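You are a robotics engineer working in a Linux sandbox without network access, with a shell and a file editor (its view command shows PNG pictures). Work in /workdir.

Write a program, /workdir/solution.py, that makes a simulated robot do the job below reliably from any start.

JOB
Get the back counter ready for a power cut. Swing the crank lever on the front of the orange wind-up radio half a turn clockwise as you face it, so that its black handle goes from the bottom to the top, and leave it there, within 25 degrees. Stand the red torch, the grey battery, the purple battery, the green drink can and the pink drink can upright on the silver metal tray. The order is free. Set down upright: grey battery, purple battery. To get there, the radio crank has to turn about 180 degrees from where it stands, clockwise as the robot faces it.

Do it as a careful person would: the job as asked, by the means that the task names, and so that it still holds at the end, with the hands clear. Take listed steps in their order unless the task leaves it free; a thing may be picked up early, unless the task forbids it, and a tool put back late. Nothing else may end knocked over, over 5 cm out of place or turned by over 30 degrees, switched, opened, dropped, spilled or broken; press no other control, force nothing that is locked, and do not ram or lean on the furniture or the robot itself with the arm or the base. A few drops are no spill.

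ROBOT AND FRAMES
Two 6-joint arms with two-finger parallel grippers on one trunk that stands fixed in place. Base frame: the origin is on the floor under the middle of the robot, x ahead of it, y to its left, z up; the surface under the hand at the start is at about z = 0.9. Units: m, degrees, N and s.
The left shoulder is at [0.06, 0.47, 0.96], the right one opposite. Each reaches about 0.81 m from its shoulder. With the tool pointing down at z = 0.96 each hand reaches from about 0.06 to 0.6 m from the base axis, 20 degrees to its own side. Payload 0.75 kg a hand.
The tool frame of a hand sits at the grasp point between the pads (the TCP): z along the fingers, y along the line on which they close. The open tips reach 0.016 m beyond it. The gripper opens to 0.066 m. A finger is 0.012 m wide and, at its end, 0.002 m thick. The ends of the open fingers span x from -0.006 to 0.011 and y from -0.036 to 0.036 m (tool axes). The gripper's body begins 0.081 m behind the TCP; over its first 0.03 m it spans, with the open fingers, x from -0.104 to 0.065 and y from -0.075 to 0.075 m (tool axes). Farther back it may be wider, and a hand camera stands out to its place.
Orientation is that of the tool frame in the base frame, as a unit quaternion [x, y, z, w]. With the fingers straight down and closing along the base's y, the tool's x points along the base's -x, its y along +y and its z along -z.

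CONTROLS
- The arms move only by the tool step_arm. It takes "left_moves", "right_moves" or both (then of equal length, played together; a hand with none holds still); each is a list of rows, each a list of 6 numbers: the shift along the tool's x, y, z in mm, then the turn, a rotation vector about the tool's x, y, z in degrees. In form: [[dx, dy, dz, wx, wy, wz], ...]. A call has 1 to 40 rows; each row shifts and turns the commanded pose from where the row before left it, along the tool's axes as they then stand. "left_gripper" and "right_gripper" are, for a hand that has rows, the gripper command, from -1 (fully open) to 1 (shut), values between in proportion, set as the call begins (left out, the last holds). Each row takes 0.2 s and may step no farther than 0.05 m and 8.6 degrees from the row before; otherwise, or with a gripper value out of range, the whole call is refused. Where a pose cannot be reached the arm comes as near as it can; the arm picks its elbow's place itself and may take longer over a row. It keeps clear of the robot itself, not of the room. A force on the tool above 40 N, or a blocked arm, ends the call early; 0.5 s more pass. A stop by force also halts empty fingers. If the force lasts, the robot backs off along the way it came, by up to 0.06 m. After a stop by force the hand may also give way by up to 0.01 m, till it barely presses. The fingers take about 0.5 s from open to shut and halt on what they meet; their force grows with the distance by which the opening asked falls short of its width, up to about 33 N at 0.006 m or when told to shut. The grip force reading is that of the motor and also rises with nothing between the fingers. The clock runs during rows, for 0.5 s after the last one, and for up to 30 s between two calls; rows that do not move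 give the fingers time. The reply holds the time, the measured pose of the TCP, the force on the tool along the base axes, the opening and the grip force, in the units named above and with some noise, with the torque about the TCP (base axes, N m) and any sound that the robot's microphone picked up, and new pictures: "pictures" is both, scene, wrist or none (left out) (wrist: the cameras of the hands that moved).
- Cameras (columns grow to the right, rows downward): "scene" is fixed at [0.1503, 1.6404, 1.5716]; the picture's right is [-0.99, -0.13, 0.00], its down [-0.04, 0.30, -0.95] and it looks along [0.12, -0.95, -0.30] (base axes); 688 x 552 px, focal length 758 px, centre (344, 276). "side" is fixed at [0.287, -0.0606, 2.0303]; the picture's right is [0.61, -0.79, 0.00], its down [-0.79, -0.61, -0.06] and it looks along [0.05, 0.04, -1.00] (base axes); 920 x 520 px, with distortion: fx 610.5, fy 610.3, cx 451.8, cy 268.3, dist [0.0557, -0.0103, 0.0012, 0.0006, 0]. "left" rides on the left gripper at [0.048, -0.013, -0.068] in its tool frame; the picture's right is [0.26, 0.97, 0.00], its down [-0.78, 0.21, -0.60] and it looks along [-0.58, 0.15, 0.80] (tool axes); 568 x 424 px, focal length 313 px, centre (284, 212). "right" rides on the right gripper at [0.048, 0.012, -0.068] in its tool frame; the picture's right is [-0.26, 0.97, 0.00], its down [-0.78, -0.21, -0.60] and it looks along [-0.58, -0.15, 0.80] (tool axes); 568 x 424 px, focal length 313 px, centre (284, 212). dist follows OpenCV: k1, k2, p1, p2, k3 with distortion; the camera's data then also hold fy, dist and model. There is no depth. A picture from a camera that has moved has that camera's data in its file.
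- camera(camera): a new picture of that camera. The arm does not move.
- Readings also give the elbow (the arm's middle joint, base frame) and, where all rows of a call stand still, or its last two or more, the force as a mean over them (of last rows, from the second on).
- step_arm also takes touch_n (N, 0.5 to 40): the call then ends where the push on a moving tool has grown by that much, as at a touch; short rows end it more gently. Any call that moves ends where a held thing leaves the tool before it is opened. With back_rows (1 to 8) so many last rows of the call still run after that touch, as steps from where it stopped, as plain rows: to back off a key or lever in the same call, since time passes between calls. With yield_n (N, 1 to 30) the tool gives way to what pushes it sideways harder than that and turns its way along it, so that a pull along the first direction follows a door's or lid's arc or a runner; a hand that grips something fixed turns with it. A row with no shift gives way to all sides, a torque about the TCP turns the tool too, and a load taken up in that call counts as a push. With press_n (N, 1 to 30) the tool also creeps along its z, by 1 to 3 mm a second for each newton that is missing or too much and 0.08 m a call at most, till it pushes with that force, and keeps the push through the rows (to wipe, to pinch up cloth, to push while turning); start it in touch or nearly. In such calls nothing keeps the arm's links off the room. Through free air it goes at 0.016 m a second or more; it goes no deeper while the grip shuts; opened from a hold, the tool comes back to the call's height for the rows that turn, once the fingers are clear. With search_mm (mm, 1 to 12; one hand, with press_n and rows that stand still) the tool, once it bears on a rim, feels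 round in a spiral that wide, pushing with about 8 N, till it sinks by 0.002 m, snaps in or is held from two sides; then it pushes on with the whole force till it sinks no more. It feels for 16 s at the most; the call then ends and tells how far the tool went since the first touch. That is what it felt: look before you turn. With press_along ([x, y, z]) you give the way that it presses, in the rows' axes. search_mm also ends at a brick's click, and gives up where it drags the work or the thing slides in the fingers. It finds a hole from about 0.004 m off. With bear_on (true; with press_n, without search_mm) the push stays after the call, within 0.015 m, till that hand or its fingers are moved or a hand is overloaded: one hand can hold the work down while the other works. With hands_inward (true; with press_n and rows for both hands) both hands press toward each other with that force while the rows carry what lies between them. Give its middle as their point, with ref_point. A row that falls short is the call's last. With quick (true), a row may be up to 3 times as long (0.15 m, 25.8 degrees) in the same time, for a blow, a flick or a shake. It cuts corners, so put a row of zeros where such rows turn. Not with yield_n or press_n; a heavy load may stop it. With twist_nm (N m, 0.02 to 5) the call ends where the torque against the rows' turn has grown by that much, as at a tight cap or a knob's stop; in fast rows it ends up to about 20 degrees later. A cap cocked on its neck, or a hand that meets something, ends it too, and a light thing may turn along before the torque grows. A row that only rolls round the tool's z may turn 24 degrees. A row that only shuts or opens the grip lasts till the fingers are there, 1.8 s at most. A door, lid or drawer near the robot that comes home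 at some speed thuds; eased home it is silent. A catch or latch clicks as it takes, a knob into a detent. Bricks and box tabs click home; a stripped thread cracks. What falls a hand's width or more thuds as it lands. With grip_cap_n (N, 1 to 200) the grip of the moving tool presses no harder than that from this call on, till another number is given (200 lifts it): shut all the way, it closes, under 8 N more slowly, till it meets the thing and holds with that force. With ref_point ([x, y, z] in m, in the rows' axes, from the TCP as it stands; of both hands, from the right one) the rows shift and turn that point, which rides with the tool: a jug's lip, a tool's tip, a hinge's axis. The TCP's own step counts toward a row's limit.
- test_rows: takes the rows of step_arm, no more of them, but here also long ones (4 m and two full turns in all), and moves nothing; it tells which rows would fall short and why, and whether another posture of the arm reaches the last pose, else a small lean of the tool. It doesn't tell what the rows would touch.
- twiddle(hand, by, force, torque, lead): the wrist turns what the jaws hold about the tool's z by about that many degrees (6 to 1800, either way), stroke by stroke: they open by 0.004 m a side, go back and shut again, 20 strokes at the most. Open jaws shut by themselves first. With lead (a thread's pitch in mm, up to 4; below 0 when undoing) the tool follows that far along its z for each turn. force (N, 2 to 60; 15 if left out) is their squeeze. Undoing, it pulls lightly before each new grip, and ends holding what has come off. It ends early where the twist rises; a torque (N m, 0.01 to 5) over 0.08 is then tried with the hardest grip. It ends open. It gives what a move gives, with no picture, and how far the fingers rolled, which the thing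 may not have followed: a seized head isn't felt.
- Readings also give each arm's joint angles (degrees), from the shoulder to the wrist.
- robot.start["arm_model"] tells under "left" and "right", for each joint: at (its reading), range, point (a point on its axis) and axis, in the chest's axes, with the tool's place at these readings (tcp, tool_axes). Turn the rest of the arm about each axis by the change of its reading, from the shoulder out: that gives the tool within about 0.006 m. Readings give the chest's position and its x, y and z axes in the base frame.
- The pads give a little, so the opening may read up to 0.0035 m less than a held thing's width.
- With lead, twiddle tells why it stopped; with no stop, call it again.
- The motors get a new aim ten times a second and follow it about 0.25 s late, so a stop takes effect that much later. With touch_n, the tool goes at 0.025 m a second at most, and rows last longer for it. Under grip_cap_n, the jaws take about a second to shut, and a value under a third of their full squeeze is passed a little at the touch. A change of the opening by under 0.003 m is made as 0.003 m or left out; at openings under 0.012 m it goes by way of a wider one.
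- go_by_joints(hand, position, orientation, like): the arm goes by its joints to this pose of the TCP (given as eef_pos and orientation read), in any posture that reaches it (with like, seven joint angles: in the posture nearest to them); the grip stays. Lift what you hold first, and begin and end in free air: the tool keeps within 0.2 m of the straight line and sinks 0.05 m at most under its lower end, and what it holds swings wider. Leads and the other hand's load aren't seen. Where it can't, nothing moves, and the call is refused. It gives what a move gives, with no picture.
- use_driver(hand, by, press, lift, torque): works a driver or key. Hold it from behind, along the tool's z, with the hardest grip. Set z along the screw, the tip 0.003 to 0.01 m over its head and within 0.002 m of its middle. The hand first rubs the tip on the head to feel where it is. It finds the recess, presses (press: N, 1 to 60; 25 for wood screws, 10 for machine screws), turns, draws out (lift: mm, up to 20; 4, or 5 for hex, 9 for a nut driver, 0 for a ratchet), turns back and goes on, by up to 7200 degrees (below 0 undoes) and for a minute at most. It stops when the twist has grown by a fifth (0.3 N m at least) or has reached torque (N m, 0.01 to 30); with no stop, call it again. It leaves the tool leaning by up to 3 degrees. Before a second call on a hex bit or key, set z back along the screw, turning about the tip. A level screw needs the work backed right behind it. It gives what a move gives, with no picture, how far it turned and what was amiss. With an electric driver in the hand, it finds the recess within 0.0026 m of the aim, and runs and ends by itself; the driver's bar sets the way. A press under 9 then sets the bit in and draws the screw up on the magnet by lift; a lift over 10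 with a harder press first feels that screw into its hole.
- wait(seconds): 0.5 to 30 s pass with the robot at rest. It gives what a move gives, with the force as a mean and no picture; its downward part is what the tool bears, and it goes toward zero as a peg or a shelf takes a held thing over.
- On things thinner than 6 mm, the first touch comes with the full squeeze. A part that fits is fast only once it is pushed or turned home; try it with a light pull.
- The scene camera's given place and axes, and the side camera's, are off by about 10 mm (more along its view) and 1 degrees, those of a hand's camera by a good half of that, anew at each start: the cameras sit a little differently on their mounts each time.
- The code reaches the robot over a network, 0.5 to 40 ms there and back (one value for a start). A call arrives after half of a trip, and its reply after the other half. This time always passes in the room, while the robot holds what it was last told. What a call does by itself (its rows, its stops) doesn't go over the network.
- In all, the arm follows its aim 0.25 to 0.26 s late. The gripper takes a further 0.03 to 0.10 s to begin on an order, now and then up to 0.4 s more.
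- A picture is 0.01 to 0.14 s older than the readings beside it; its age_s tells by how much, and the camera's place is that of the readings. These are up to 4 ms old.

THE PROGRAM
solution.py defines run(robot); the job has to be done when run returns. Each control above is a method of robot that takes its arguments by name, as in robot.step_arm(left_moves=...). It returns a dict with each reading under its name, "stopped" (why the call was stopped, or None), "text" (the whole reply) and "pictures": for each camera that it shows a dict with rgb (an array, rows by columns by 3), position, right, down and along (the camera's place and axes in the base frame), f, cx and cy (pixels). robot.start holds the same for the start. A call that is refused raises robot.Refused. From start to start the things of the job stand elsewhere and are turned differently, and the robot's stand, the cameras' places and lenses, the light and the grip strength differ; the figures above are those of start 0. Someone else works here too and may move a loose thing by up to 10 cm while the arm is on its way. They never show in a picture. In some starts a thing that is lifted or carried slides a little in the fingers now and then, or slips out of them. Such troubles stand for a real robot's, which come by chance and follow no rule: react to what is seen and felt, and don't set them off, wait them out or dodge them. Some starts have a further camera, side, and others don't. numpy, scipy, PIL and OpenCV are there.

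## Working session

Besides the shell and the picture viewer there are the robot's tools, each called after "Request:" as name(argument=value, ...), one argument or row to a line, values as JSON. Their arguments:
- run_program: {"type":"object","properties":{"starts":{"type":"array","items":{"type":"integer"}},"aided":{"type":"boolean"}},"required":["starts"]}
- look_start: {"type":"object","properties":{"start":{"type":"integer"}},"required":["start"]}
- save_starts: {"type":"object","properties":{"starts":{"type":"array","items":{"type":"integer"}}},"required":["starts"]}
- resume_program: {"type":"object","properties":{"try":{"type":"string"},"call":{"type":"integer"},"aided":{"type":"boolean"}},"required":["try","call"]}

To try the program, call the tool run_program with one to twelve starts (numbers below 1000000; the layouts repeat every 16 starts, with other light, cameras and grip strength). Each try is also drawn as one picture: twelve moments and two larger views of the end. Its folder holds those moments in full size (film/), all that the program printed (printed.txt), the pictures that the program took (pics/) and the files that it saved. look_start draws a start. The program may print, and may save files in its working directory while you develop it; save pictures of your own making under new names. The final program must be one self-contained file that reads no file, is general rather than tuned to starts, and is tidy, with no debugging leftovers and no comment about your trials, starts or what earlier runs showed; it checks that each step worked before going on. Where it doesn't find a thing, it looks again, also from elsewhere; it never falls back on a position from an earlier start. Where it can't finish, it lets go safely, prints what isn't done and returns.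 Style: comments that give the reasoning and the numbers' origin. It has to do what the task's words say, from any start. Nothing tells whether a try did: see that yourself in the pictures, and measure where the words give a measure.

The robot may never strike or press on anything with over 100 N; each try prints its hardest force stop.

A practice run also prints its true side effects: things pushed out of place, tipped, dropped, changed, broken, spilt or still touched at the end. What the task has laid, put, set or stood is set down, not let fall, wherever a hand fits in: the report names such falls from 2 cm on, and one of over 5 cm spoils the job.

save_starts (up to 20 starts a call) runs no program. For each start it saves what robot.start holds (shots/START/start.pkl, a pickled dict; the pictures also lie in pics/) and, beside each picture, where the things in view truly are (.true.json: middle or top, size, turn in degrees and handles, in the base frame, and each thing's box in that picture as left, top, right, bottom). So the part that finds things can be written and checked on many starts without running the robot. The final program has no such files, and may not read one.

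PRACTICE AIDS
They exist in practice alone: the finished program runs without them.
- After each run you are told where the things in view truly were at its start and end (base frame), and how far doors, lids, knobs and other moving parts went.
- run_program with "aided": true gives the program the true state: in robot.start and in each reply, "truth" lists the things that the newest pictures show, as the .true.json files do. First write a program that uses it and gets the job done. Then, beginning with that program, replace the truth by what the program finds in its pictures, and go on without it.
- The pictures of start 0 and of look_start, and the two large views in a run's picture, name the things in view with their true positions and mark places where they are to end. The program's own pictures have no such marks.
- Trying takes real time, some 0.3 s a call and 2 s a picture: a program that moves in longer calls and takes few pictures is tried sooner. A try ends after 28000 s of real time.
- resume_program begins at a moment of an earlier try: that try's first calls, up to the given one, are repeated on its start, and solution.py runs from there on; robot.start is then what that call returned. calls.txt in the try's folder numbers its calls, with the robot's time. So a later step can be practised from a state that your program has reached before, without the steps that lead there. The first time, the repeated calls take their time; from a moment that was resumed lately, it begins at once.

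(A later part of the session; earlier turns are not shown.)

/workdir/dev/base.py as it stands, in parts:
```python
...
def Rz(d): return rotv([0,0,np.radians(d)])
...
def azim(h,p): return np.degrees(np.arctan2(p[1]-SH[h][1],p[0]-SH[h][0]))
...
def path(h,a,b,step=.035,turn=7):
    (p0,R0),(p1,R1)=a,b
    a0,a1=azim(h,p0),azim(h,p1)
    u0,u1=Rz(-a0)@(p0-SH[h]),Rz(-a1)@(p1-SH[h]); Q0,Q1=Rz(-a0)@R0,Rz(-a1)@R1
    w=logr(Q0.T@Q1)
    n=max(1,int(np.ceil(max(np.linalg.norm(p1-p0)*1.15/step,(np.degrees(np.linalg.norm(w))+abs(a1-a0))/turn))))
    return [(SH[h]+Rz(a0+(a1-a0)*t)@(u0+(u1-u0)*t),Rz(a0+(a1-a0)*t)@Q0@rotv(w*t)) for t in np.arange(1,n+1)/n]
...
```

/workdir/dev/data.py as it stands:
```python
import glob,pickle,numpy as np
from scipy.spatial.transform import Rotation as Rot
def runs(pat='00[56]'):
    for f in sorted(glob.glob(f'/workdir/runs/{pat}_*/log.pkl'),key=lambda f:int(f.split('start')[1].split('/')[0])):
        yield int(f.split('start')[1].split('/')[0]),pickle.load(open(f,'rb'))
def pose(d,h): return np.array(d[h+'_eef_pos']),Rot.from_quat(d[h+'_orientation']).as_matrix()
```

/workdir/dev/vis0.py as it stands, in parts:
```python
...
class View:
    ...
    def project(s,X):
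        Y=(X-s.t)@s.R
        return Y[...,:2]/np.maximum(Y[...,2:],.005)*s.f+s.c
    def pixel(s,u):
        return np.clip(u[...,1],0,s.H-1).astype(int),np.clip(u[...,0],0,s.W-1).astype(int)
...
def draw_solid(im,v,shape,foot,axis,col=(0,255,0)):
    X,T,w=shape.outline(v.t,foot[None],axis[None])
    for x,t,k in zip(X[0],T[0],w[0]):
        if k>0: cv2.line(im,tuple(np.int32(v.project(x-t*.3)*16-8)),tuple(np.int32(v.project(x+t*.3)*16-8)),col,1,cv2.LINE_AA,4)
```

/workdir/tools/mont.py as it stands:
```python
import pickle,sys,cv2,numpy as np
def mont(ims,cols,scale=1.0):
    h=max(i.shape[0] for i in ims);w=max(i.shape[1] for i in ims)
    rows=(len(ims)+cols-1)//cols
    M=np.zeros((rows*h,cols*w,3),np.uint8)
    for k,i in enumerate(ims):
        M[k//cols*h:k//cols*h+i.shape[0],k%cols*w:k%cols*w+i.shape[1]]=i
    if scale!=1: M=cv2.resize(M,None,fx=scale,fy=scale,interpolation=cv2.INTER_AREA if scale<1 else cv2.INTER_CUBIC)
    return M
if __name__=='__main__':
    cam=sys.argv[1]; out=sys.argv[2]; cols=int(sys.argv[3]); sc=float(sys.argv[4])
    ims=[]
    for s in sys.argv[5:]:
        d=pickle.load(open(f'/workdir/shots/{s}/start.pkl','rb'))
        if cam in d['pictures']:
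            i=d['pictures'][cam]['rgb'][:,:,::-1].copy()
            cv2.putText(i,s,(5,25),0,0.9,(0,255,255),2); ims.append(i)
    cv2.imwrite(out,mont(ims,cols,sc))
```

View /workdir/view/fit9.png

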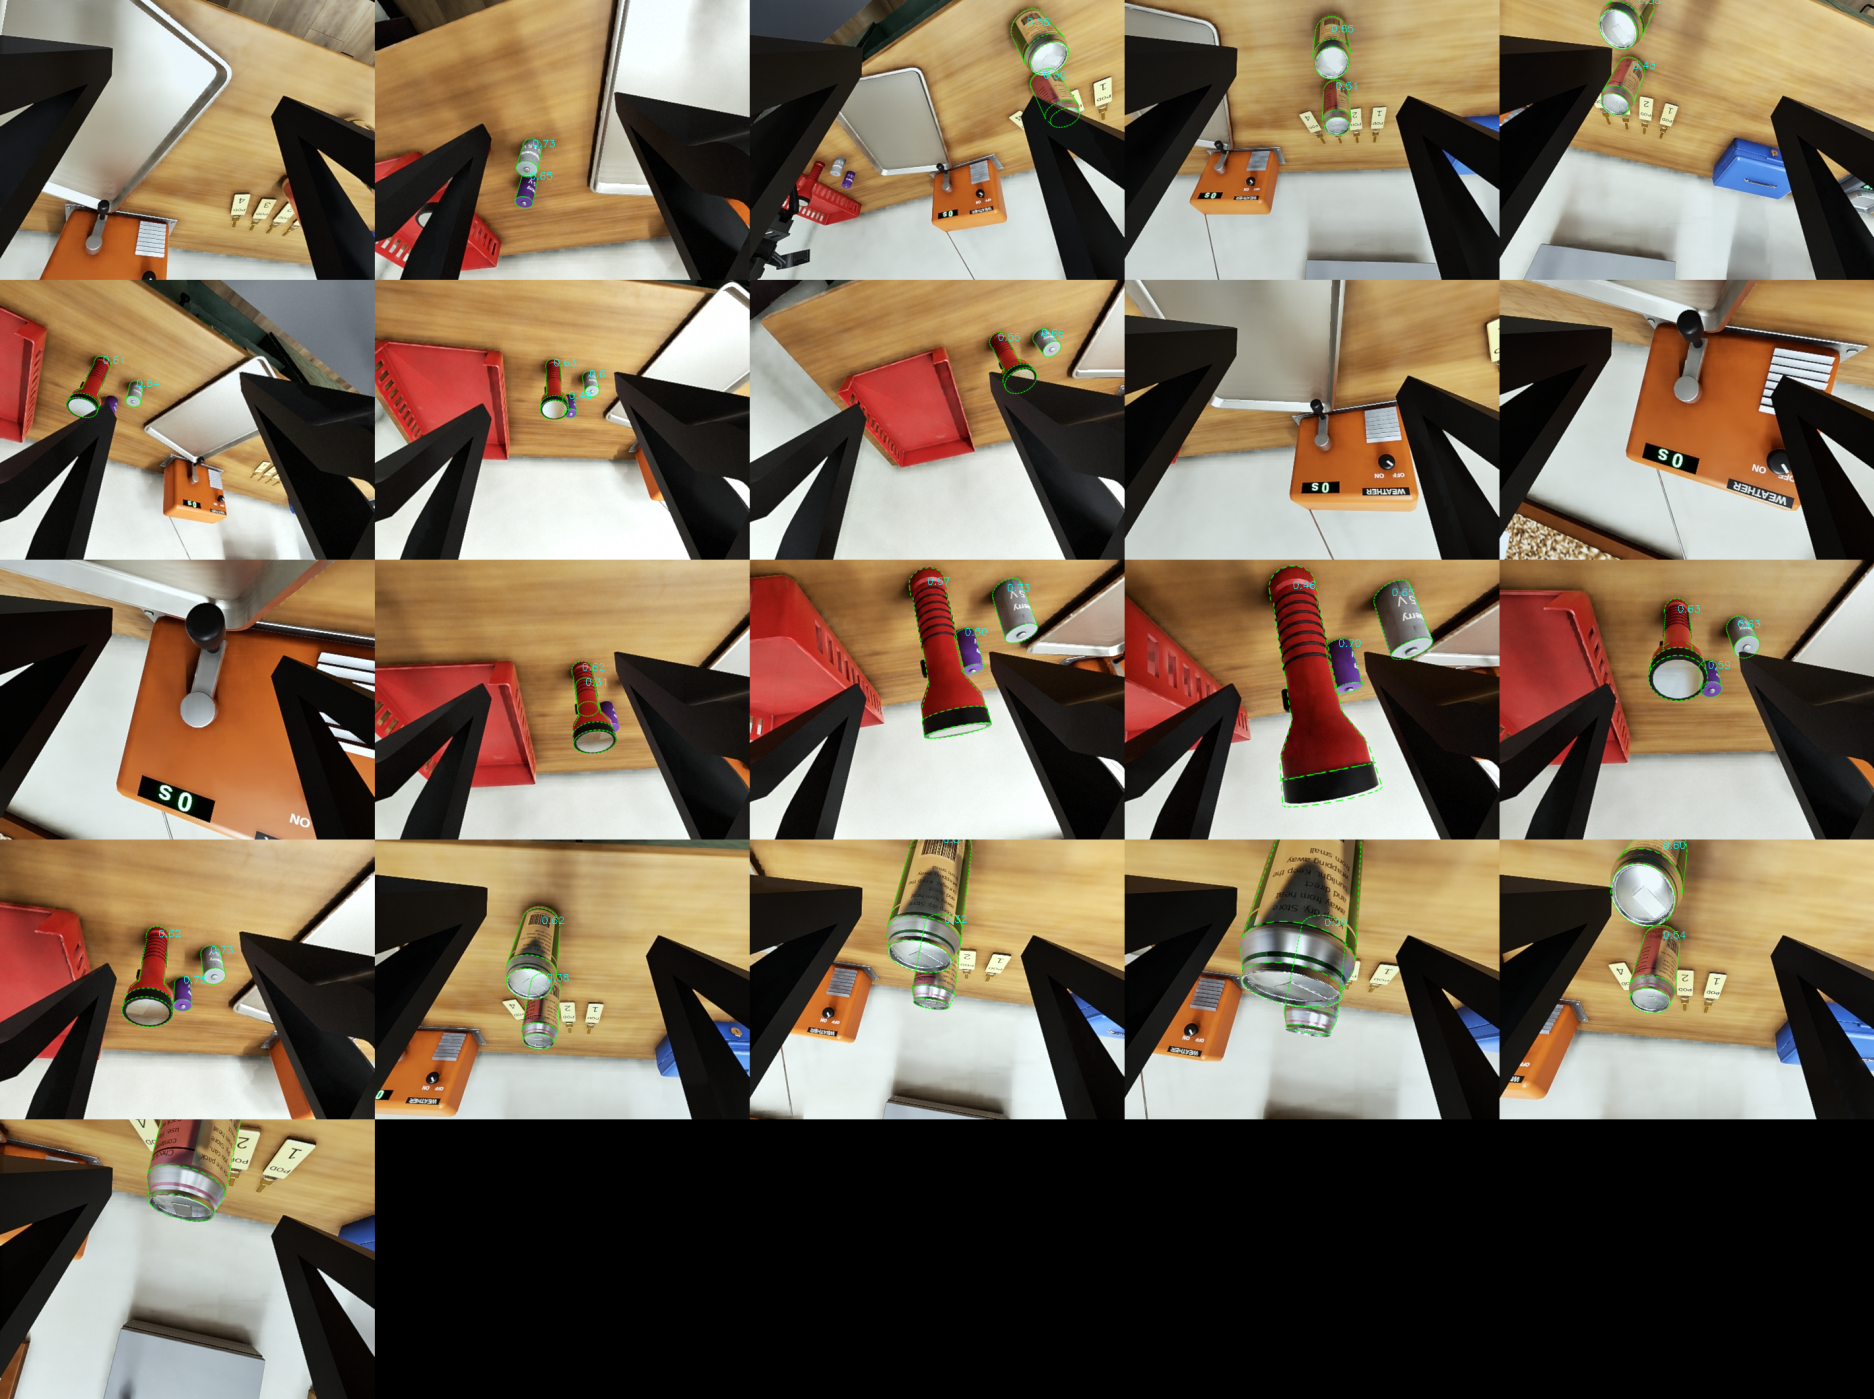

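```bash
cd /workdir && cat > dev/t3.py <<'EOF'
import sys; sys.path.insert(0,'/workdir/dev')
from data import *; from vis0 import *; from base import *
F=pickle.load(open('dev/fits.pkl','rb'))
np.set_printoptions(precision=1,suppress=True,linewidth=200)
for name in('drink can','torch','torch battery'):
  for lo,hi in((0,.15),(.15,.22),(.22,.35),(.35,.6)):
    L=[f for f in F if f['name']==name and lo<f['dist']<=hi and f['val']>.45]
    if not L: continue
    def loc(f,v): 
        return Rz(-azim(f['h'],f['tcp']))@v
    E=np.array([loc(f,f['true']-[*f['c'][:2],TOP]) for f in L])*1000; A=np.array([loc(f,f['foot']-[*f['c'][:2],TOP]) for f in L])*1000
    T=np.degrees([loc(f,f['axis'])[:2] for f in L])
    print(name,lo,hi,len(L),'val %.2f'%np.mean([f['val'] for f in L]),'true',np.median(E,0),1.48*np.median(abs(E-np.median(E,0)),0),'app',np.median(A,0),1.48*np.median(abs(A-np.median(A,0)),0),'tilt',np.median(T,0),T.std(0))
for s in(9,12):
  for f in F:
    if f['s']==s and f['val']>.5: print(f['k'],f['h'],f['tag'][:8],f['name'],'%.2f %.2f'%(f['val'],f['dist']),(loc(f,f['foot']-[*f['c'][:2],TOP]))*1000,np.degrees(loc(f,f['axis'])[:2]))
EOF
python dev/t3.py; cat > dev/v8.py <<'EOF'
import sys; sys.path.insert(0,'/workdir/dev')
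from data import *; from vis0 import *; from viz import mont
M=pickle.load(open('dev/mounts3.pkl','rb')); F=pickle.load(open('dev/fits.pkl','rb')); ims=[]
SHAPE={'drink can':CAN,'torch':TORCH,'torch battery':CELL}
for s,log in runs():
    for f in F:
        if f['s']==s and f['tag']=='near_'+f['name'] and f['dist']<.15 and f['name']!='torch battery' and s in(3,6,10,14):
            d=log[f['k']]; h=f['h']; v=View(d['pictures'][h],*pose(d,h),M[s,h]); im=v.rgb[:,:,::-1].copy()
            draw_solid(im,v,SHAPE[f['name']],f['foot'],f['axis']); ims.append(im[:,140:440])
cv2.imwrite('view/a.png',mont(ims[:8],4,1.5))
EOF
python dev/v8.py
```

```text
drink can 0 0.15 12 val 0.51 true [ 3.5 -0.1  0.6] [1.7 1.2 2.5] app [ 6.5 -1.7  0.8] [4.9 1.7 1.5] tilt [-0.   0.9] [1.5 1.7]
drink can 0.15 0.22 23 val 0.53 true [ 2.7 -0.2 -1.5] [2.8 1.8 4. ] app [ 8.1 -1.3  0.8] [5.7 6.4 4.4] tilt [-1.6  0.3] [1.2 3.6]
drink can 0.22 0.35 44 val 0.54 true [ 2.8 -0.9 -4. ] [4.4 7.9 2.8] app [ 7.8  0.4 -1.1] [ 8.5 10.8  3.8] tilt [-0.9  0.4] [1.9 2.1]
drink can 0.35 0.6 58 val 0.54 true [-3.3 -3.  -6.3] [9.2 9.3 4.3] app [ 4.   0.1 -1.9] [11.  11.5  6. ] tilt [-1.  -0.2] [1.3 1.6]
torch 0 0.15 7 val 0.47 true [ 2.7 -2.   0.6] [2.3 1.6 1.7] app [ 2.4 -1.2  0.4] [2.3 2.7 0.7] tilt [ 0.6 -0.7] [1.7 1.5]
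torch 0.15 0.22 14 val 0.55 true [4.9 1.4 2.9] [2.9 3.6 3.1] app [3.7 1.  0.5] [5.  2.8 4. ] tilt [0.4 0.9] [1.9 2.2]
torch 0.22 0.35 36 val 0.61 true [ 5.5  0.4 -0.8] [4.6 6.5 1.9] app [ 3.7  2.  -2. ] [ 7.2 11.8  3.4] tilt [0.5 0.1] [1.2 1.8]
torch 0.35 0.6 41 val 0.59 true [11.8 -2.7 -2.8] [12.6 12.2  3.6] app [ 3.4 -0.5 -7.4] [ 8.9 14.6  7.8] tilt [ 1.  -0.2] [0.8 1.7]
torch battery 0 0.15 14 val 0.79 true [3.  0.  0.2] [1.8 4.6 2.1] app [4.2 0.8 0.9] [1.5 2.9 2.6] tilt [-1.   0.6] [1.6 2.4]
torch battery 0.15 0.22 21 val 0.77 true [ 2.   1.7 -0.9] [2.9 5.9 2.5] app [4.1 0.5 0.4] [3.4 2.4 5.2] tilt [-0.9  0.7] [1.8 2.3]
torch battery 0.22 0.35 70 val 0.72 true [ 1.3  2.  -2.4] [6.3 6.6 3.3] app [3.8 1.  0.2] [6.1 7.7 5.6] tilt [-0.7  0.6] [1.5 2. ]
torch battery 0.35 0.6 126 val 0.68 true [ 3.1 -1.3 -5.9] [17.  11.3  6.2] app [ 7.2 -3.3 -3.6] [13.5 15.1  8.9] tilt [-0.4  0.1] [1.7 1.7]
0 right start torch battery 0.73 0.35 [13.9  5.3  1.6] [-1.4  0.9]
0 right start torch battery 0.65 0.41 [20.2 -5.4 -9. ] [-2.1  0.8]
1 left survey drink can 0.55 0.41 [11.9 -7.7  1.5] [-0.4 -0.7]
2 left survey drink can 0.65 0.39 [  8.5 -11.5   4.1] [-2.6  0.1]
2 left survey drink can 0.51 0.45 [ 18.2 -15.   -5.3] [-2.4 -0.6]
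3 left survey drink can 0.58 0.38 [  0.7 -13.4   3.9] [-1.9  1.8]
4 right survey torch battery 0.64 0.52 [14.  17.4 12.5] [-2.8  1.4]
4 right survey torch 0.61 0.47 [ 27.5   3.  -11.7] [-0.  -2.1]
5 right survey torch battery 0.61 0.51 [ 9.2 16.1  7.6] [-2.8 -1. ]
5 right survey torch 0.63 0.44 [16.1 11.9 -0.4] [-0.1 -0.8]
6 right survey torch battery 0.66 0.52 [-1.3 11.5 10.6] [-2.4 -1.9]
6 right survey torch 0.55 0.44 [ 7.9 12.3  3.3] [-0.8 -0.2]
12 right high_tor torch 0.62 0.31 [ 9.8 10.1  2.5] [-0.5 -0.7]
14 right near_tor torch battery 0.73 0.26 [3.5 4.6 5.9] [-2.6 -0.6]
14 right near_tor torch 0.57 0.19 [5.3 1.7 6.5] [-1.7  0.7]
14 right near_tor torch battery 0.50 0.31 [20.1  8.1 -0.6] [-0.6  0.6]
15 right near_tor torch battery 0.65 0.21 [3.6 3.2 3.9] [-2.1  0.3]
15 right near_tor torch battery 0.70 0.26 [9.3 3.4 4.8] [-2.8  1.4]
17 right high_tor torch battery 0.63 0.31 [4.3 8.2 5. ] [-2.  -0.8]
17 right high_tor torch 0.63 0.25 [8.7 6.3 1.1] [-1.2 -0.7]
17 right high_tor torch battery 0.59 0.35 [10.5 11.3  1.9] [-3.1 -1.2]
20 right high_tor torch battery 0.73 0.34 [ 5.6 11.2  7.3] [-2.8 -0.4]
20 right high_tor torch 0.62 0.28 [11.2  8.1  2.1] [-1.1 -0.9]
20 right high_tor torch battery 0.75 0.38 [18.6 12.1 -1.1] [-3.4 -1.3]
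23 left high_dri drink can 0.62 0.27 [  8.  -14.5   1.4] [-2.2  1.3]
25 left near_dri drink can 0.61 0.20 [ 4.7 -5.8  2.6] [-0.9  0.3]
28 left high_dri drink can 0.60 0.23 [ 2.5 -9.1  1.7] [-0.6  1.4]
28 left high_dri drink can 0.54 0.30 [  5.2 -14.1   1.7] [-1.1  1. ]
0 right start torch battery 0.78 0.37 [ 1.6 -6.9 -0.6] [ 1.4 -0.7]
0 right start torch battery 0.79 0.49 [ 11.8 -15.1 -16. ] [1.3 0.1]
1 left survey drink can 0.51 0.39 [-15.1   8.5   2.8] [ 1.4 -1.5]
1 left survey drink can 0.58 0.47 [-16.4  17.6  -6.2] [ 1.1 -0.9]
2 left survey drink can 0.65 0.37 [-5.6 10.7 -1.2] [-0.4 -1.6]
2 left survey drink can 0.56 0.44 [-8.2 14.9 -2.9] [-0.7 -1.1]
3 left survey drink can 0.59 0.37 [-3.2  5.5  2.3] [0.2 0.2]
3 left survey drink can 0.56 0.43 [-1.6 11.2 -5.4] [-0.2  0. ]
4 right survey torch battery 0.75 0.44 [-0.2  4.8  6.4] [-0.6  0.7]
4 right survey torch 0.67 0.45 [ 6.9  5.1 -9.4] [ 1.3 -0.1]
5 right survey torch battery 0.71 0.44 [-2.9  3.8  4.8] [-1.2 -0.8]
12 right high_tor torch battery 0.75 0.33 [-0.2  6.3  0.3] [-1.2 -0.6]
12 right high_tor torch 0.67 0.36 [ 3.9  9.8 -5.6] [ 1.4 -0.4]
12 right high_tor torch battery 0.64 0.59 [ 34.5  11.7 -20.7] [ 1.4 -0.7]
14 right near_tor torch battery 0.77 0.21 [ 2.3  0.5 -1. ] [-0.9  0.3]
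14 right near_tor torch 0.52 0.27 [ 4.3  2.8 -3.2] [2.3 0.9]
14 right near_tor torch battery 0.69 0.51 [ 42.5  -1.1 -14.1] [ 2.4 -0. ]
15 right near_tor torch battery 0.82 0.14 [ 2.7 -1.4 -0.7] [-0.8  0.5]
15 right near_tor torch battery 0.73 0.46 [38.6 -7.  -9.3] [3.1 0.9]
17 right high_tor torch battery 0.77 0.30 [0.7 3.3 0.4] [-0.4  0.2]
17 right high_tor torch 0.66 0.32 [ 6.7  5.7 -9.6] [ 2.3 -0. ]
17 right high_tor torch battery 0.69 0.54 [ 21.7   6.4 -14. ] [ 1.  -0.8]
19 right near_tor torch 0.58 0.19 [ 6.6 -3.6  0.1] [0.4 0.8]
19 right near_tor torch battery 0.70 0.44 [ 29.  -14.   -8.4] [1.5 0.3]
22 right high_tor torch battery 0.78 0.35 [ 3.1  4.8 -1.5] [-2.   0.8]
24 right near_tor torch battery 0.86 0.20 [ 4.3 -4.4 -1.4] [-0.7  1.2]
25 right near_tor torch battery 0.83 0.13 [ 3.4 -4.3 -0.6] [0.9 0.7]
27 left high_dri drink can 0.59 0.22 [-2.7  5.7 -0.2] [ 1.2 -0.7]
27 left high_dri drink can 0.59 0.30 [ 7.8 11.9 -7.6] [-1.4 -1. ]
31 left high_dri drink can 0.61 0.26 [ 3.8 10.1 -2.6] [-1.5 -1.1]
```

View /workdir/view/a.png

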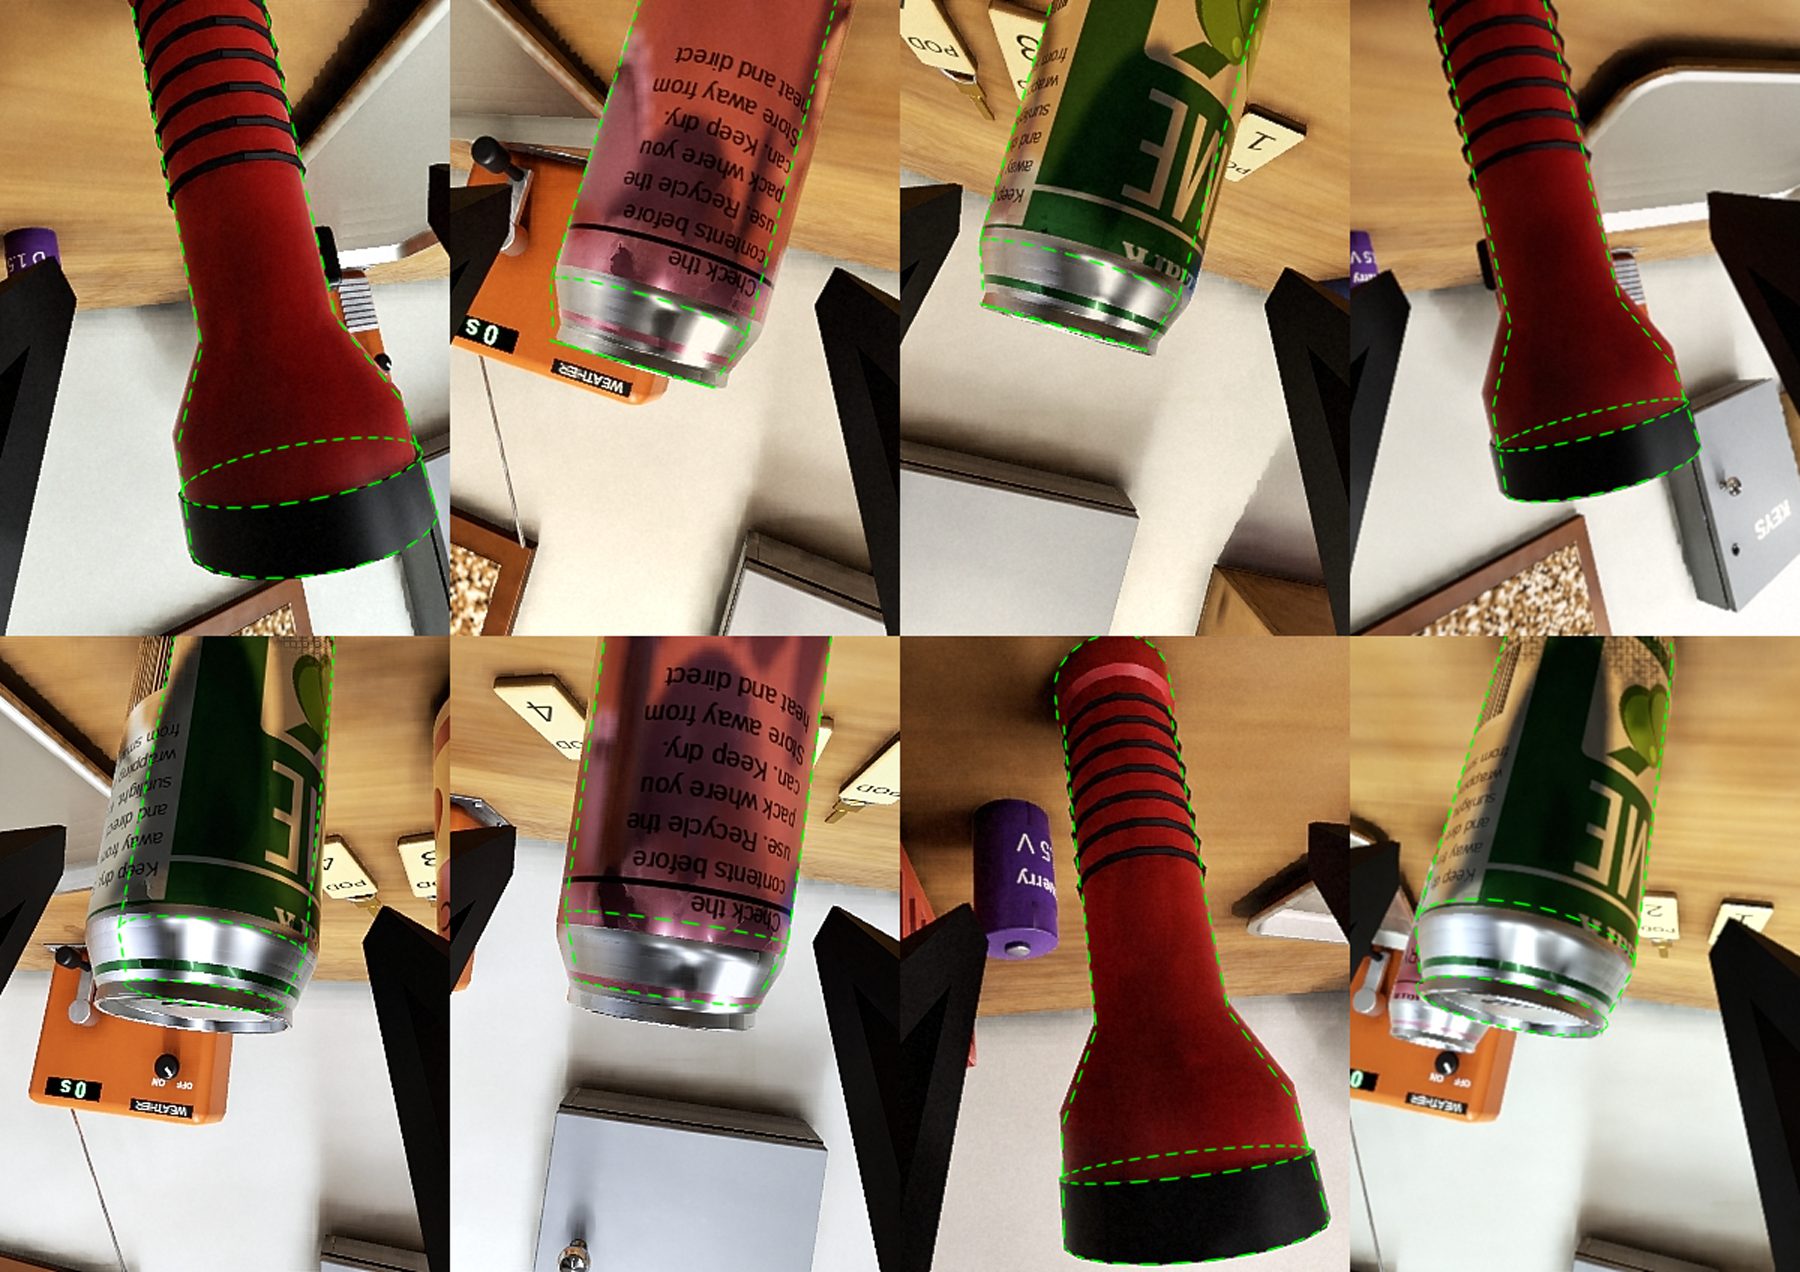

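```bash
cd /workdir && cat > dev/t4.py <<'EOF'
import sys; sys.path.insert(0,'/workdir/dev')
from data import *; from vis0 import *; from viz import mont
M=pickle.load(open('dev/mounts3.pkl','rb')); F=pickle.load(open('dev/fits.pkl','rb'))
S={}; W=[]
def add(n,s,h,v,X):
    u=v.project(X); i,j=v.pixel(u); k=v.free[i,j]>0
    if k.sum(): S.setdefault(n,[]).append((s,h,v.blur[i[k],j[k]]))
def side(v,f,r,zs):
    a=np.arctan2(*(v.t-f['foot'])[1::-1])
    return np.array([f['foot']+f['axis']*z+r*np.array([np.cos(a+b),np.sin(a+b),0]) for z in zs for b in np.linspace(-.9,.9,7)])
def top(f,r,z): return np.array([f['foot']+f['axis']*z+q*np.array([np.cos(b),np.sin(b),0]) for q in(r*.5,r) for b in np.linspace(0,6,9)])
for s,log in runs():
    cache={}
    for f in F:
        if f['s']!=s or f['val']<.55: continue
        d=log[f['k']]; h=f['h']
        if (f['k'],h) not in cache:
            v=View(d['pictures'][h],*pose(d,h),M[s,h]); v.blur=cv2.GaussianBlur(v.rgb.astype(np.float32),(0,0),1.2); cache[f['k'],h]=v
            for t in d['truth']:
                if t['name']=='baking tray':
                    add('tray',s,h,v,np.array([[t['centre'][0]+a,t['centre'][1]+b,.9] for a in np.linspace(-.06,.06,5) for b in np.linspace(-.06,.06,5)]))
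                if t['name']=='radio crank':
                    P=np.array(t['pivot']); add('radio',s,h,v,np.array([P+[0,a,b] for a in np.linspace(.03,.06,3) for b in np.linspace(-.03,.04,5)]))
                    add('wall',s,h,v,np.array([P+[.2,a,b] for a in(-.3,-.25,.3,.35) for b in (.05,.1)]))
                if t['name']=='post tray': add('basket',s,h,v,np.array([[t['centre'][0]+a,t['centre'][1]+b,.91] for a in np.linspace(-.06,.06,5) for b in np.linspace(-.06,.06,5)]))
                if t['name']=='petty cash box': add('box',s,h,v,np.array([[t['centre'][0]+a,t['centre'][1]+b,.97] for a in np.linspace(-.04,.04,5) for b in np.linspace(-.06,.06,5)]))
        v=cache[f['k'],h]
        if f['name']=='torch': add('torch',s,h,v,side(v,f,.016,np.linspace(.01,.085,6))); add('lens',s,h,v,top(f,.016,.15))
        elif f['name']=='drink can':
            X=side(v,f,.029,np.linspace(.02,.11,8)); add('can',s,h,v,X); add('shoulder',s,h,v,side(v,f,.027,[.122])); add('lid',s,h,v,top(f,.018,.131))
        else:
            X=side(v,f,.0165,np.linspace(.01,.05,5)); c=np.median(v.blur[v.pixel(v.project(X))],0)
            add('purple' if c[2]>1.3*c[1] else 'grey',s,h,v,X)
        add('wood',s,h,v,top(f,.06,0)[9:])
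pickle.dump(S,open('dev/colours.pkl','wb'))
EOF
python dev/t4.py; cat > dev/v9.py <<'EOF'
import sys; sys.path.insert(0,'/workdir/dev')
import pickle,numpy as np,cv2
from viz import mont
S=pickle.load(open('dev/colours.pkl','rb')); ims=[]
for n,L in S.items():
    P=np.concatenate([l[2] for l in L]); x=np.log(P+14); a=x[:,0]-x[:,1]; b=x[:,1]-x[:,2]
    im=np.full((400,400,3),30,np.uint8)
    for g in np.arange(-1,2.1,.5):
        cv2.line(im,(int((g+1.2)*115),0),(int((g+1.2)*115),400),(70,70,70) if g else (140,140,140)); cv2.line(im,(0,int(400-(g+1.5)*115)),(400,int(400-(g+1.5)*115)),(70,70,70) if g else (140,140,140))
    i=np.clip(400-(b+1.5)*115,0,399).astype(int); j=np.clip((a+1.2)*115,0,399).astype(int); im[i,j]=np.clip(P[:,::-1]*1.2+25,0,255)
    cv2.putText(im,n,(5,20),0,.7,(255,255,255),1); ims.append(im)
    print(n,len(P),'a',np.percentile(a,[5,25,50,75,95]).round(2),'b',np.percentile(b,[5,25,50,75,95]).round(2),'max',np.percentile(P.max(1),[5,50,95]).round())
cv2.imwrite('view/a.png',mont(ims,5,.9))
for s in sorted({l[0] for l in S['wood']}):
  for h in('left','right'):
    r=[]
    for n in('wood','wall','grey'):
        L=[l[2] for l in S[n] if l[:2]==(s,h)]
        if L: x=np.log(np.concatenate(L)+14); r.append('%s %.2f %.2f %.0f'%(n,np.median(x[:,0]-x[:,1]),np.median(x[:,1]-x[:,2]),np.exp(np.median(x.max(1)))-14))
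    print(s,h,r)
EOF
python dev/v9.py
```

```text
radio 1279 a [0.03 0.55 0.63 0.67 1.32] b [-0.    0.22  0.78  0.84  0.88] max [ 72. 193. 241.]
tray 1607 a [-0.01  0.02  0.04  0.07  0.19] b [0.02 0.04 0.07 0.1  0.15] max [148. 198. 241.]
grey 3571 a [-0.01  0.02  0.06  0.12  0.24] b [-0.02  0.    0.03  0.09  0.19] max [ 55. 111. 176.]
wood 2677 a [0.02 0.23 0.28 0.33 0.86] b [-0.02  0.36  0.45  0.49  0.53] max [ 74. 183. 229.]
purple 3884 a [0.18 0.49 0.58 0.66 0.76] b [-0.87 -0.81 -0.71 -0.5  -0.19] max [ 28.  82. 154.]
wall 776 a [-0.03  0.    0.01  0.03  0.67] b [0.01 0.02 0.03 0.05 0.3 ] max [142. 221. 254.]
torch 2822 a [0.85 1.11 1.26 1.38 1.51] b [-0.01  0.04  0.08  0.15  0.33] max [ 52. 113. 191.]
lens 1213 a [-0.03  0.01  0.05  0.13  0.21] b [-0.    0.03  0.09  0.22  0.31] max [122. 194. 254.]
basket 487 a [0.8  0.89 0.97 1.04 1.3 ] b [0.06 0.08 0.09 0.1  0.18] max [149. 194. 227.]
can 2562 a [-0.33  0.06  0.2   0.31  0.71] b [0.1  0.32 0.46 0.66 0.93] max [ 48. 122. 203.]
shoulder 345 a [-0.03  0.02  0.07  0.18  0.26] b [-0.02  0.03  0.08  0.18  0.4 ] max [ 53. 136. 223.]
lid 882 a [-0.06 -0.02 -0.    0.    0.03] b [-0.03 -0.01  0.01  0.02  0.05] max [132. 207. 254.]
1 left []
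1 right ['wood 0.28 0.42 176', 'wall 0.02 0.03 212', 'grey 0.06 0.01 120']
2 left []
2 right ['wood 0.29 0.47 173', 'wall 0.01 0.02 207', 'grey 0.01 -0.02 125']
3 left []
3 right ['wood 0.26 0.47 175', 'wall -0.01 0.04 205', 'grey 0.04 0.04 89']
5 left []
5 right ['wood 0.30 0.47 190', 'wall 0.01 0.03 233', 'grey 0.04 0.02 96']
6 left ['wood 0.23 0.34 170', 'wall 0.00 0.01 208']
6 right ['wood 0.28 0.48 181', 'wall 0.02 0.05 215', 'grey 0.08 0.07 103']
7 left ['wood 0.29 0.45 162', 'wall 0.01 0.03 219']
7 right ['wood 0.31 0.45 188', 'wall 0.06 0.06 216', 'grey 0.11 0.06 94']
8 left ['wood 0.19 0.30 207', 'wall 0.01 0.02 245']
8 right ['wood 0.25 0.45 183', 'wall 0.01 0.02 211', 'grey 0.05 0.02 107']
9 left ['wood 0.16 0.32 177', 'wall -0.03 0.02 205']
9 right ['wood 0.23 0.46 187', 'wall -0.02 0.02 240', 'grey 0.02 0.02 117']
10 left ['wood 0.19 0.33 199', 'wall -0.02 0.03 226']
10 right ['wood 0.38 0.45 147', 'wall 0.04 0.04 226', 'grey 0.08 0.04 94']
11 left ['wood 0.22 0.41 226', 'wall 0.00 0.05 254']
11 right ['wood 0.25 0.46 170', 'wall -0.01 0.03 213', 'grey 0.02 0.01 105']
12 left ['wood 0.25 0.35 177', 'wall 0.01 0.04 198']
12 right ['wood 0.34 0.46 211', 'wall 0.00 0.04 254', 'grey 0.10 0.07 114']
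13 left ['wood 0.15 0.33 213', 'wall 0.02 0.04 233']
13 right ['wood 0.27 0.46 207', 'wall 0.03 0.03 236', 'grey 0.07 0.03 141']
14 left ['wood 0.17 0.40 194', 'wall -0.04 0.01 226']
14 right ['wood 0.34 0.48 169', 'wall 0.03 0.06 219', 'grey 0.09 0.05 112']
15 left ['wood 0.21 0.44 190', 'wall 0.03 0.04 215']
15 right ['wood 0.26 0.44 182', 'wall 0.02 0.02 221', 'grey 0.04 0.01 115']
16 left ['wood 0.20 0.36 220', 'wall 0.01 0.03 238']
16 right ['wood 0.27 0.46 190', 'wall 0.01 0.03 231', 'grey 0.02 0.01 138']
20 left ['wood 0.19 0.36 193', 'wall 0.01 0.02 219']
20 right ['wood 0.28 0.44 193', 'wall 0.02 0.02 227', 'grey 0.08 0.04 105']
```

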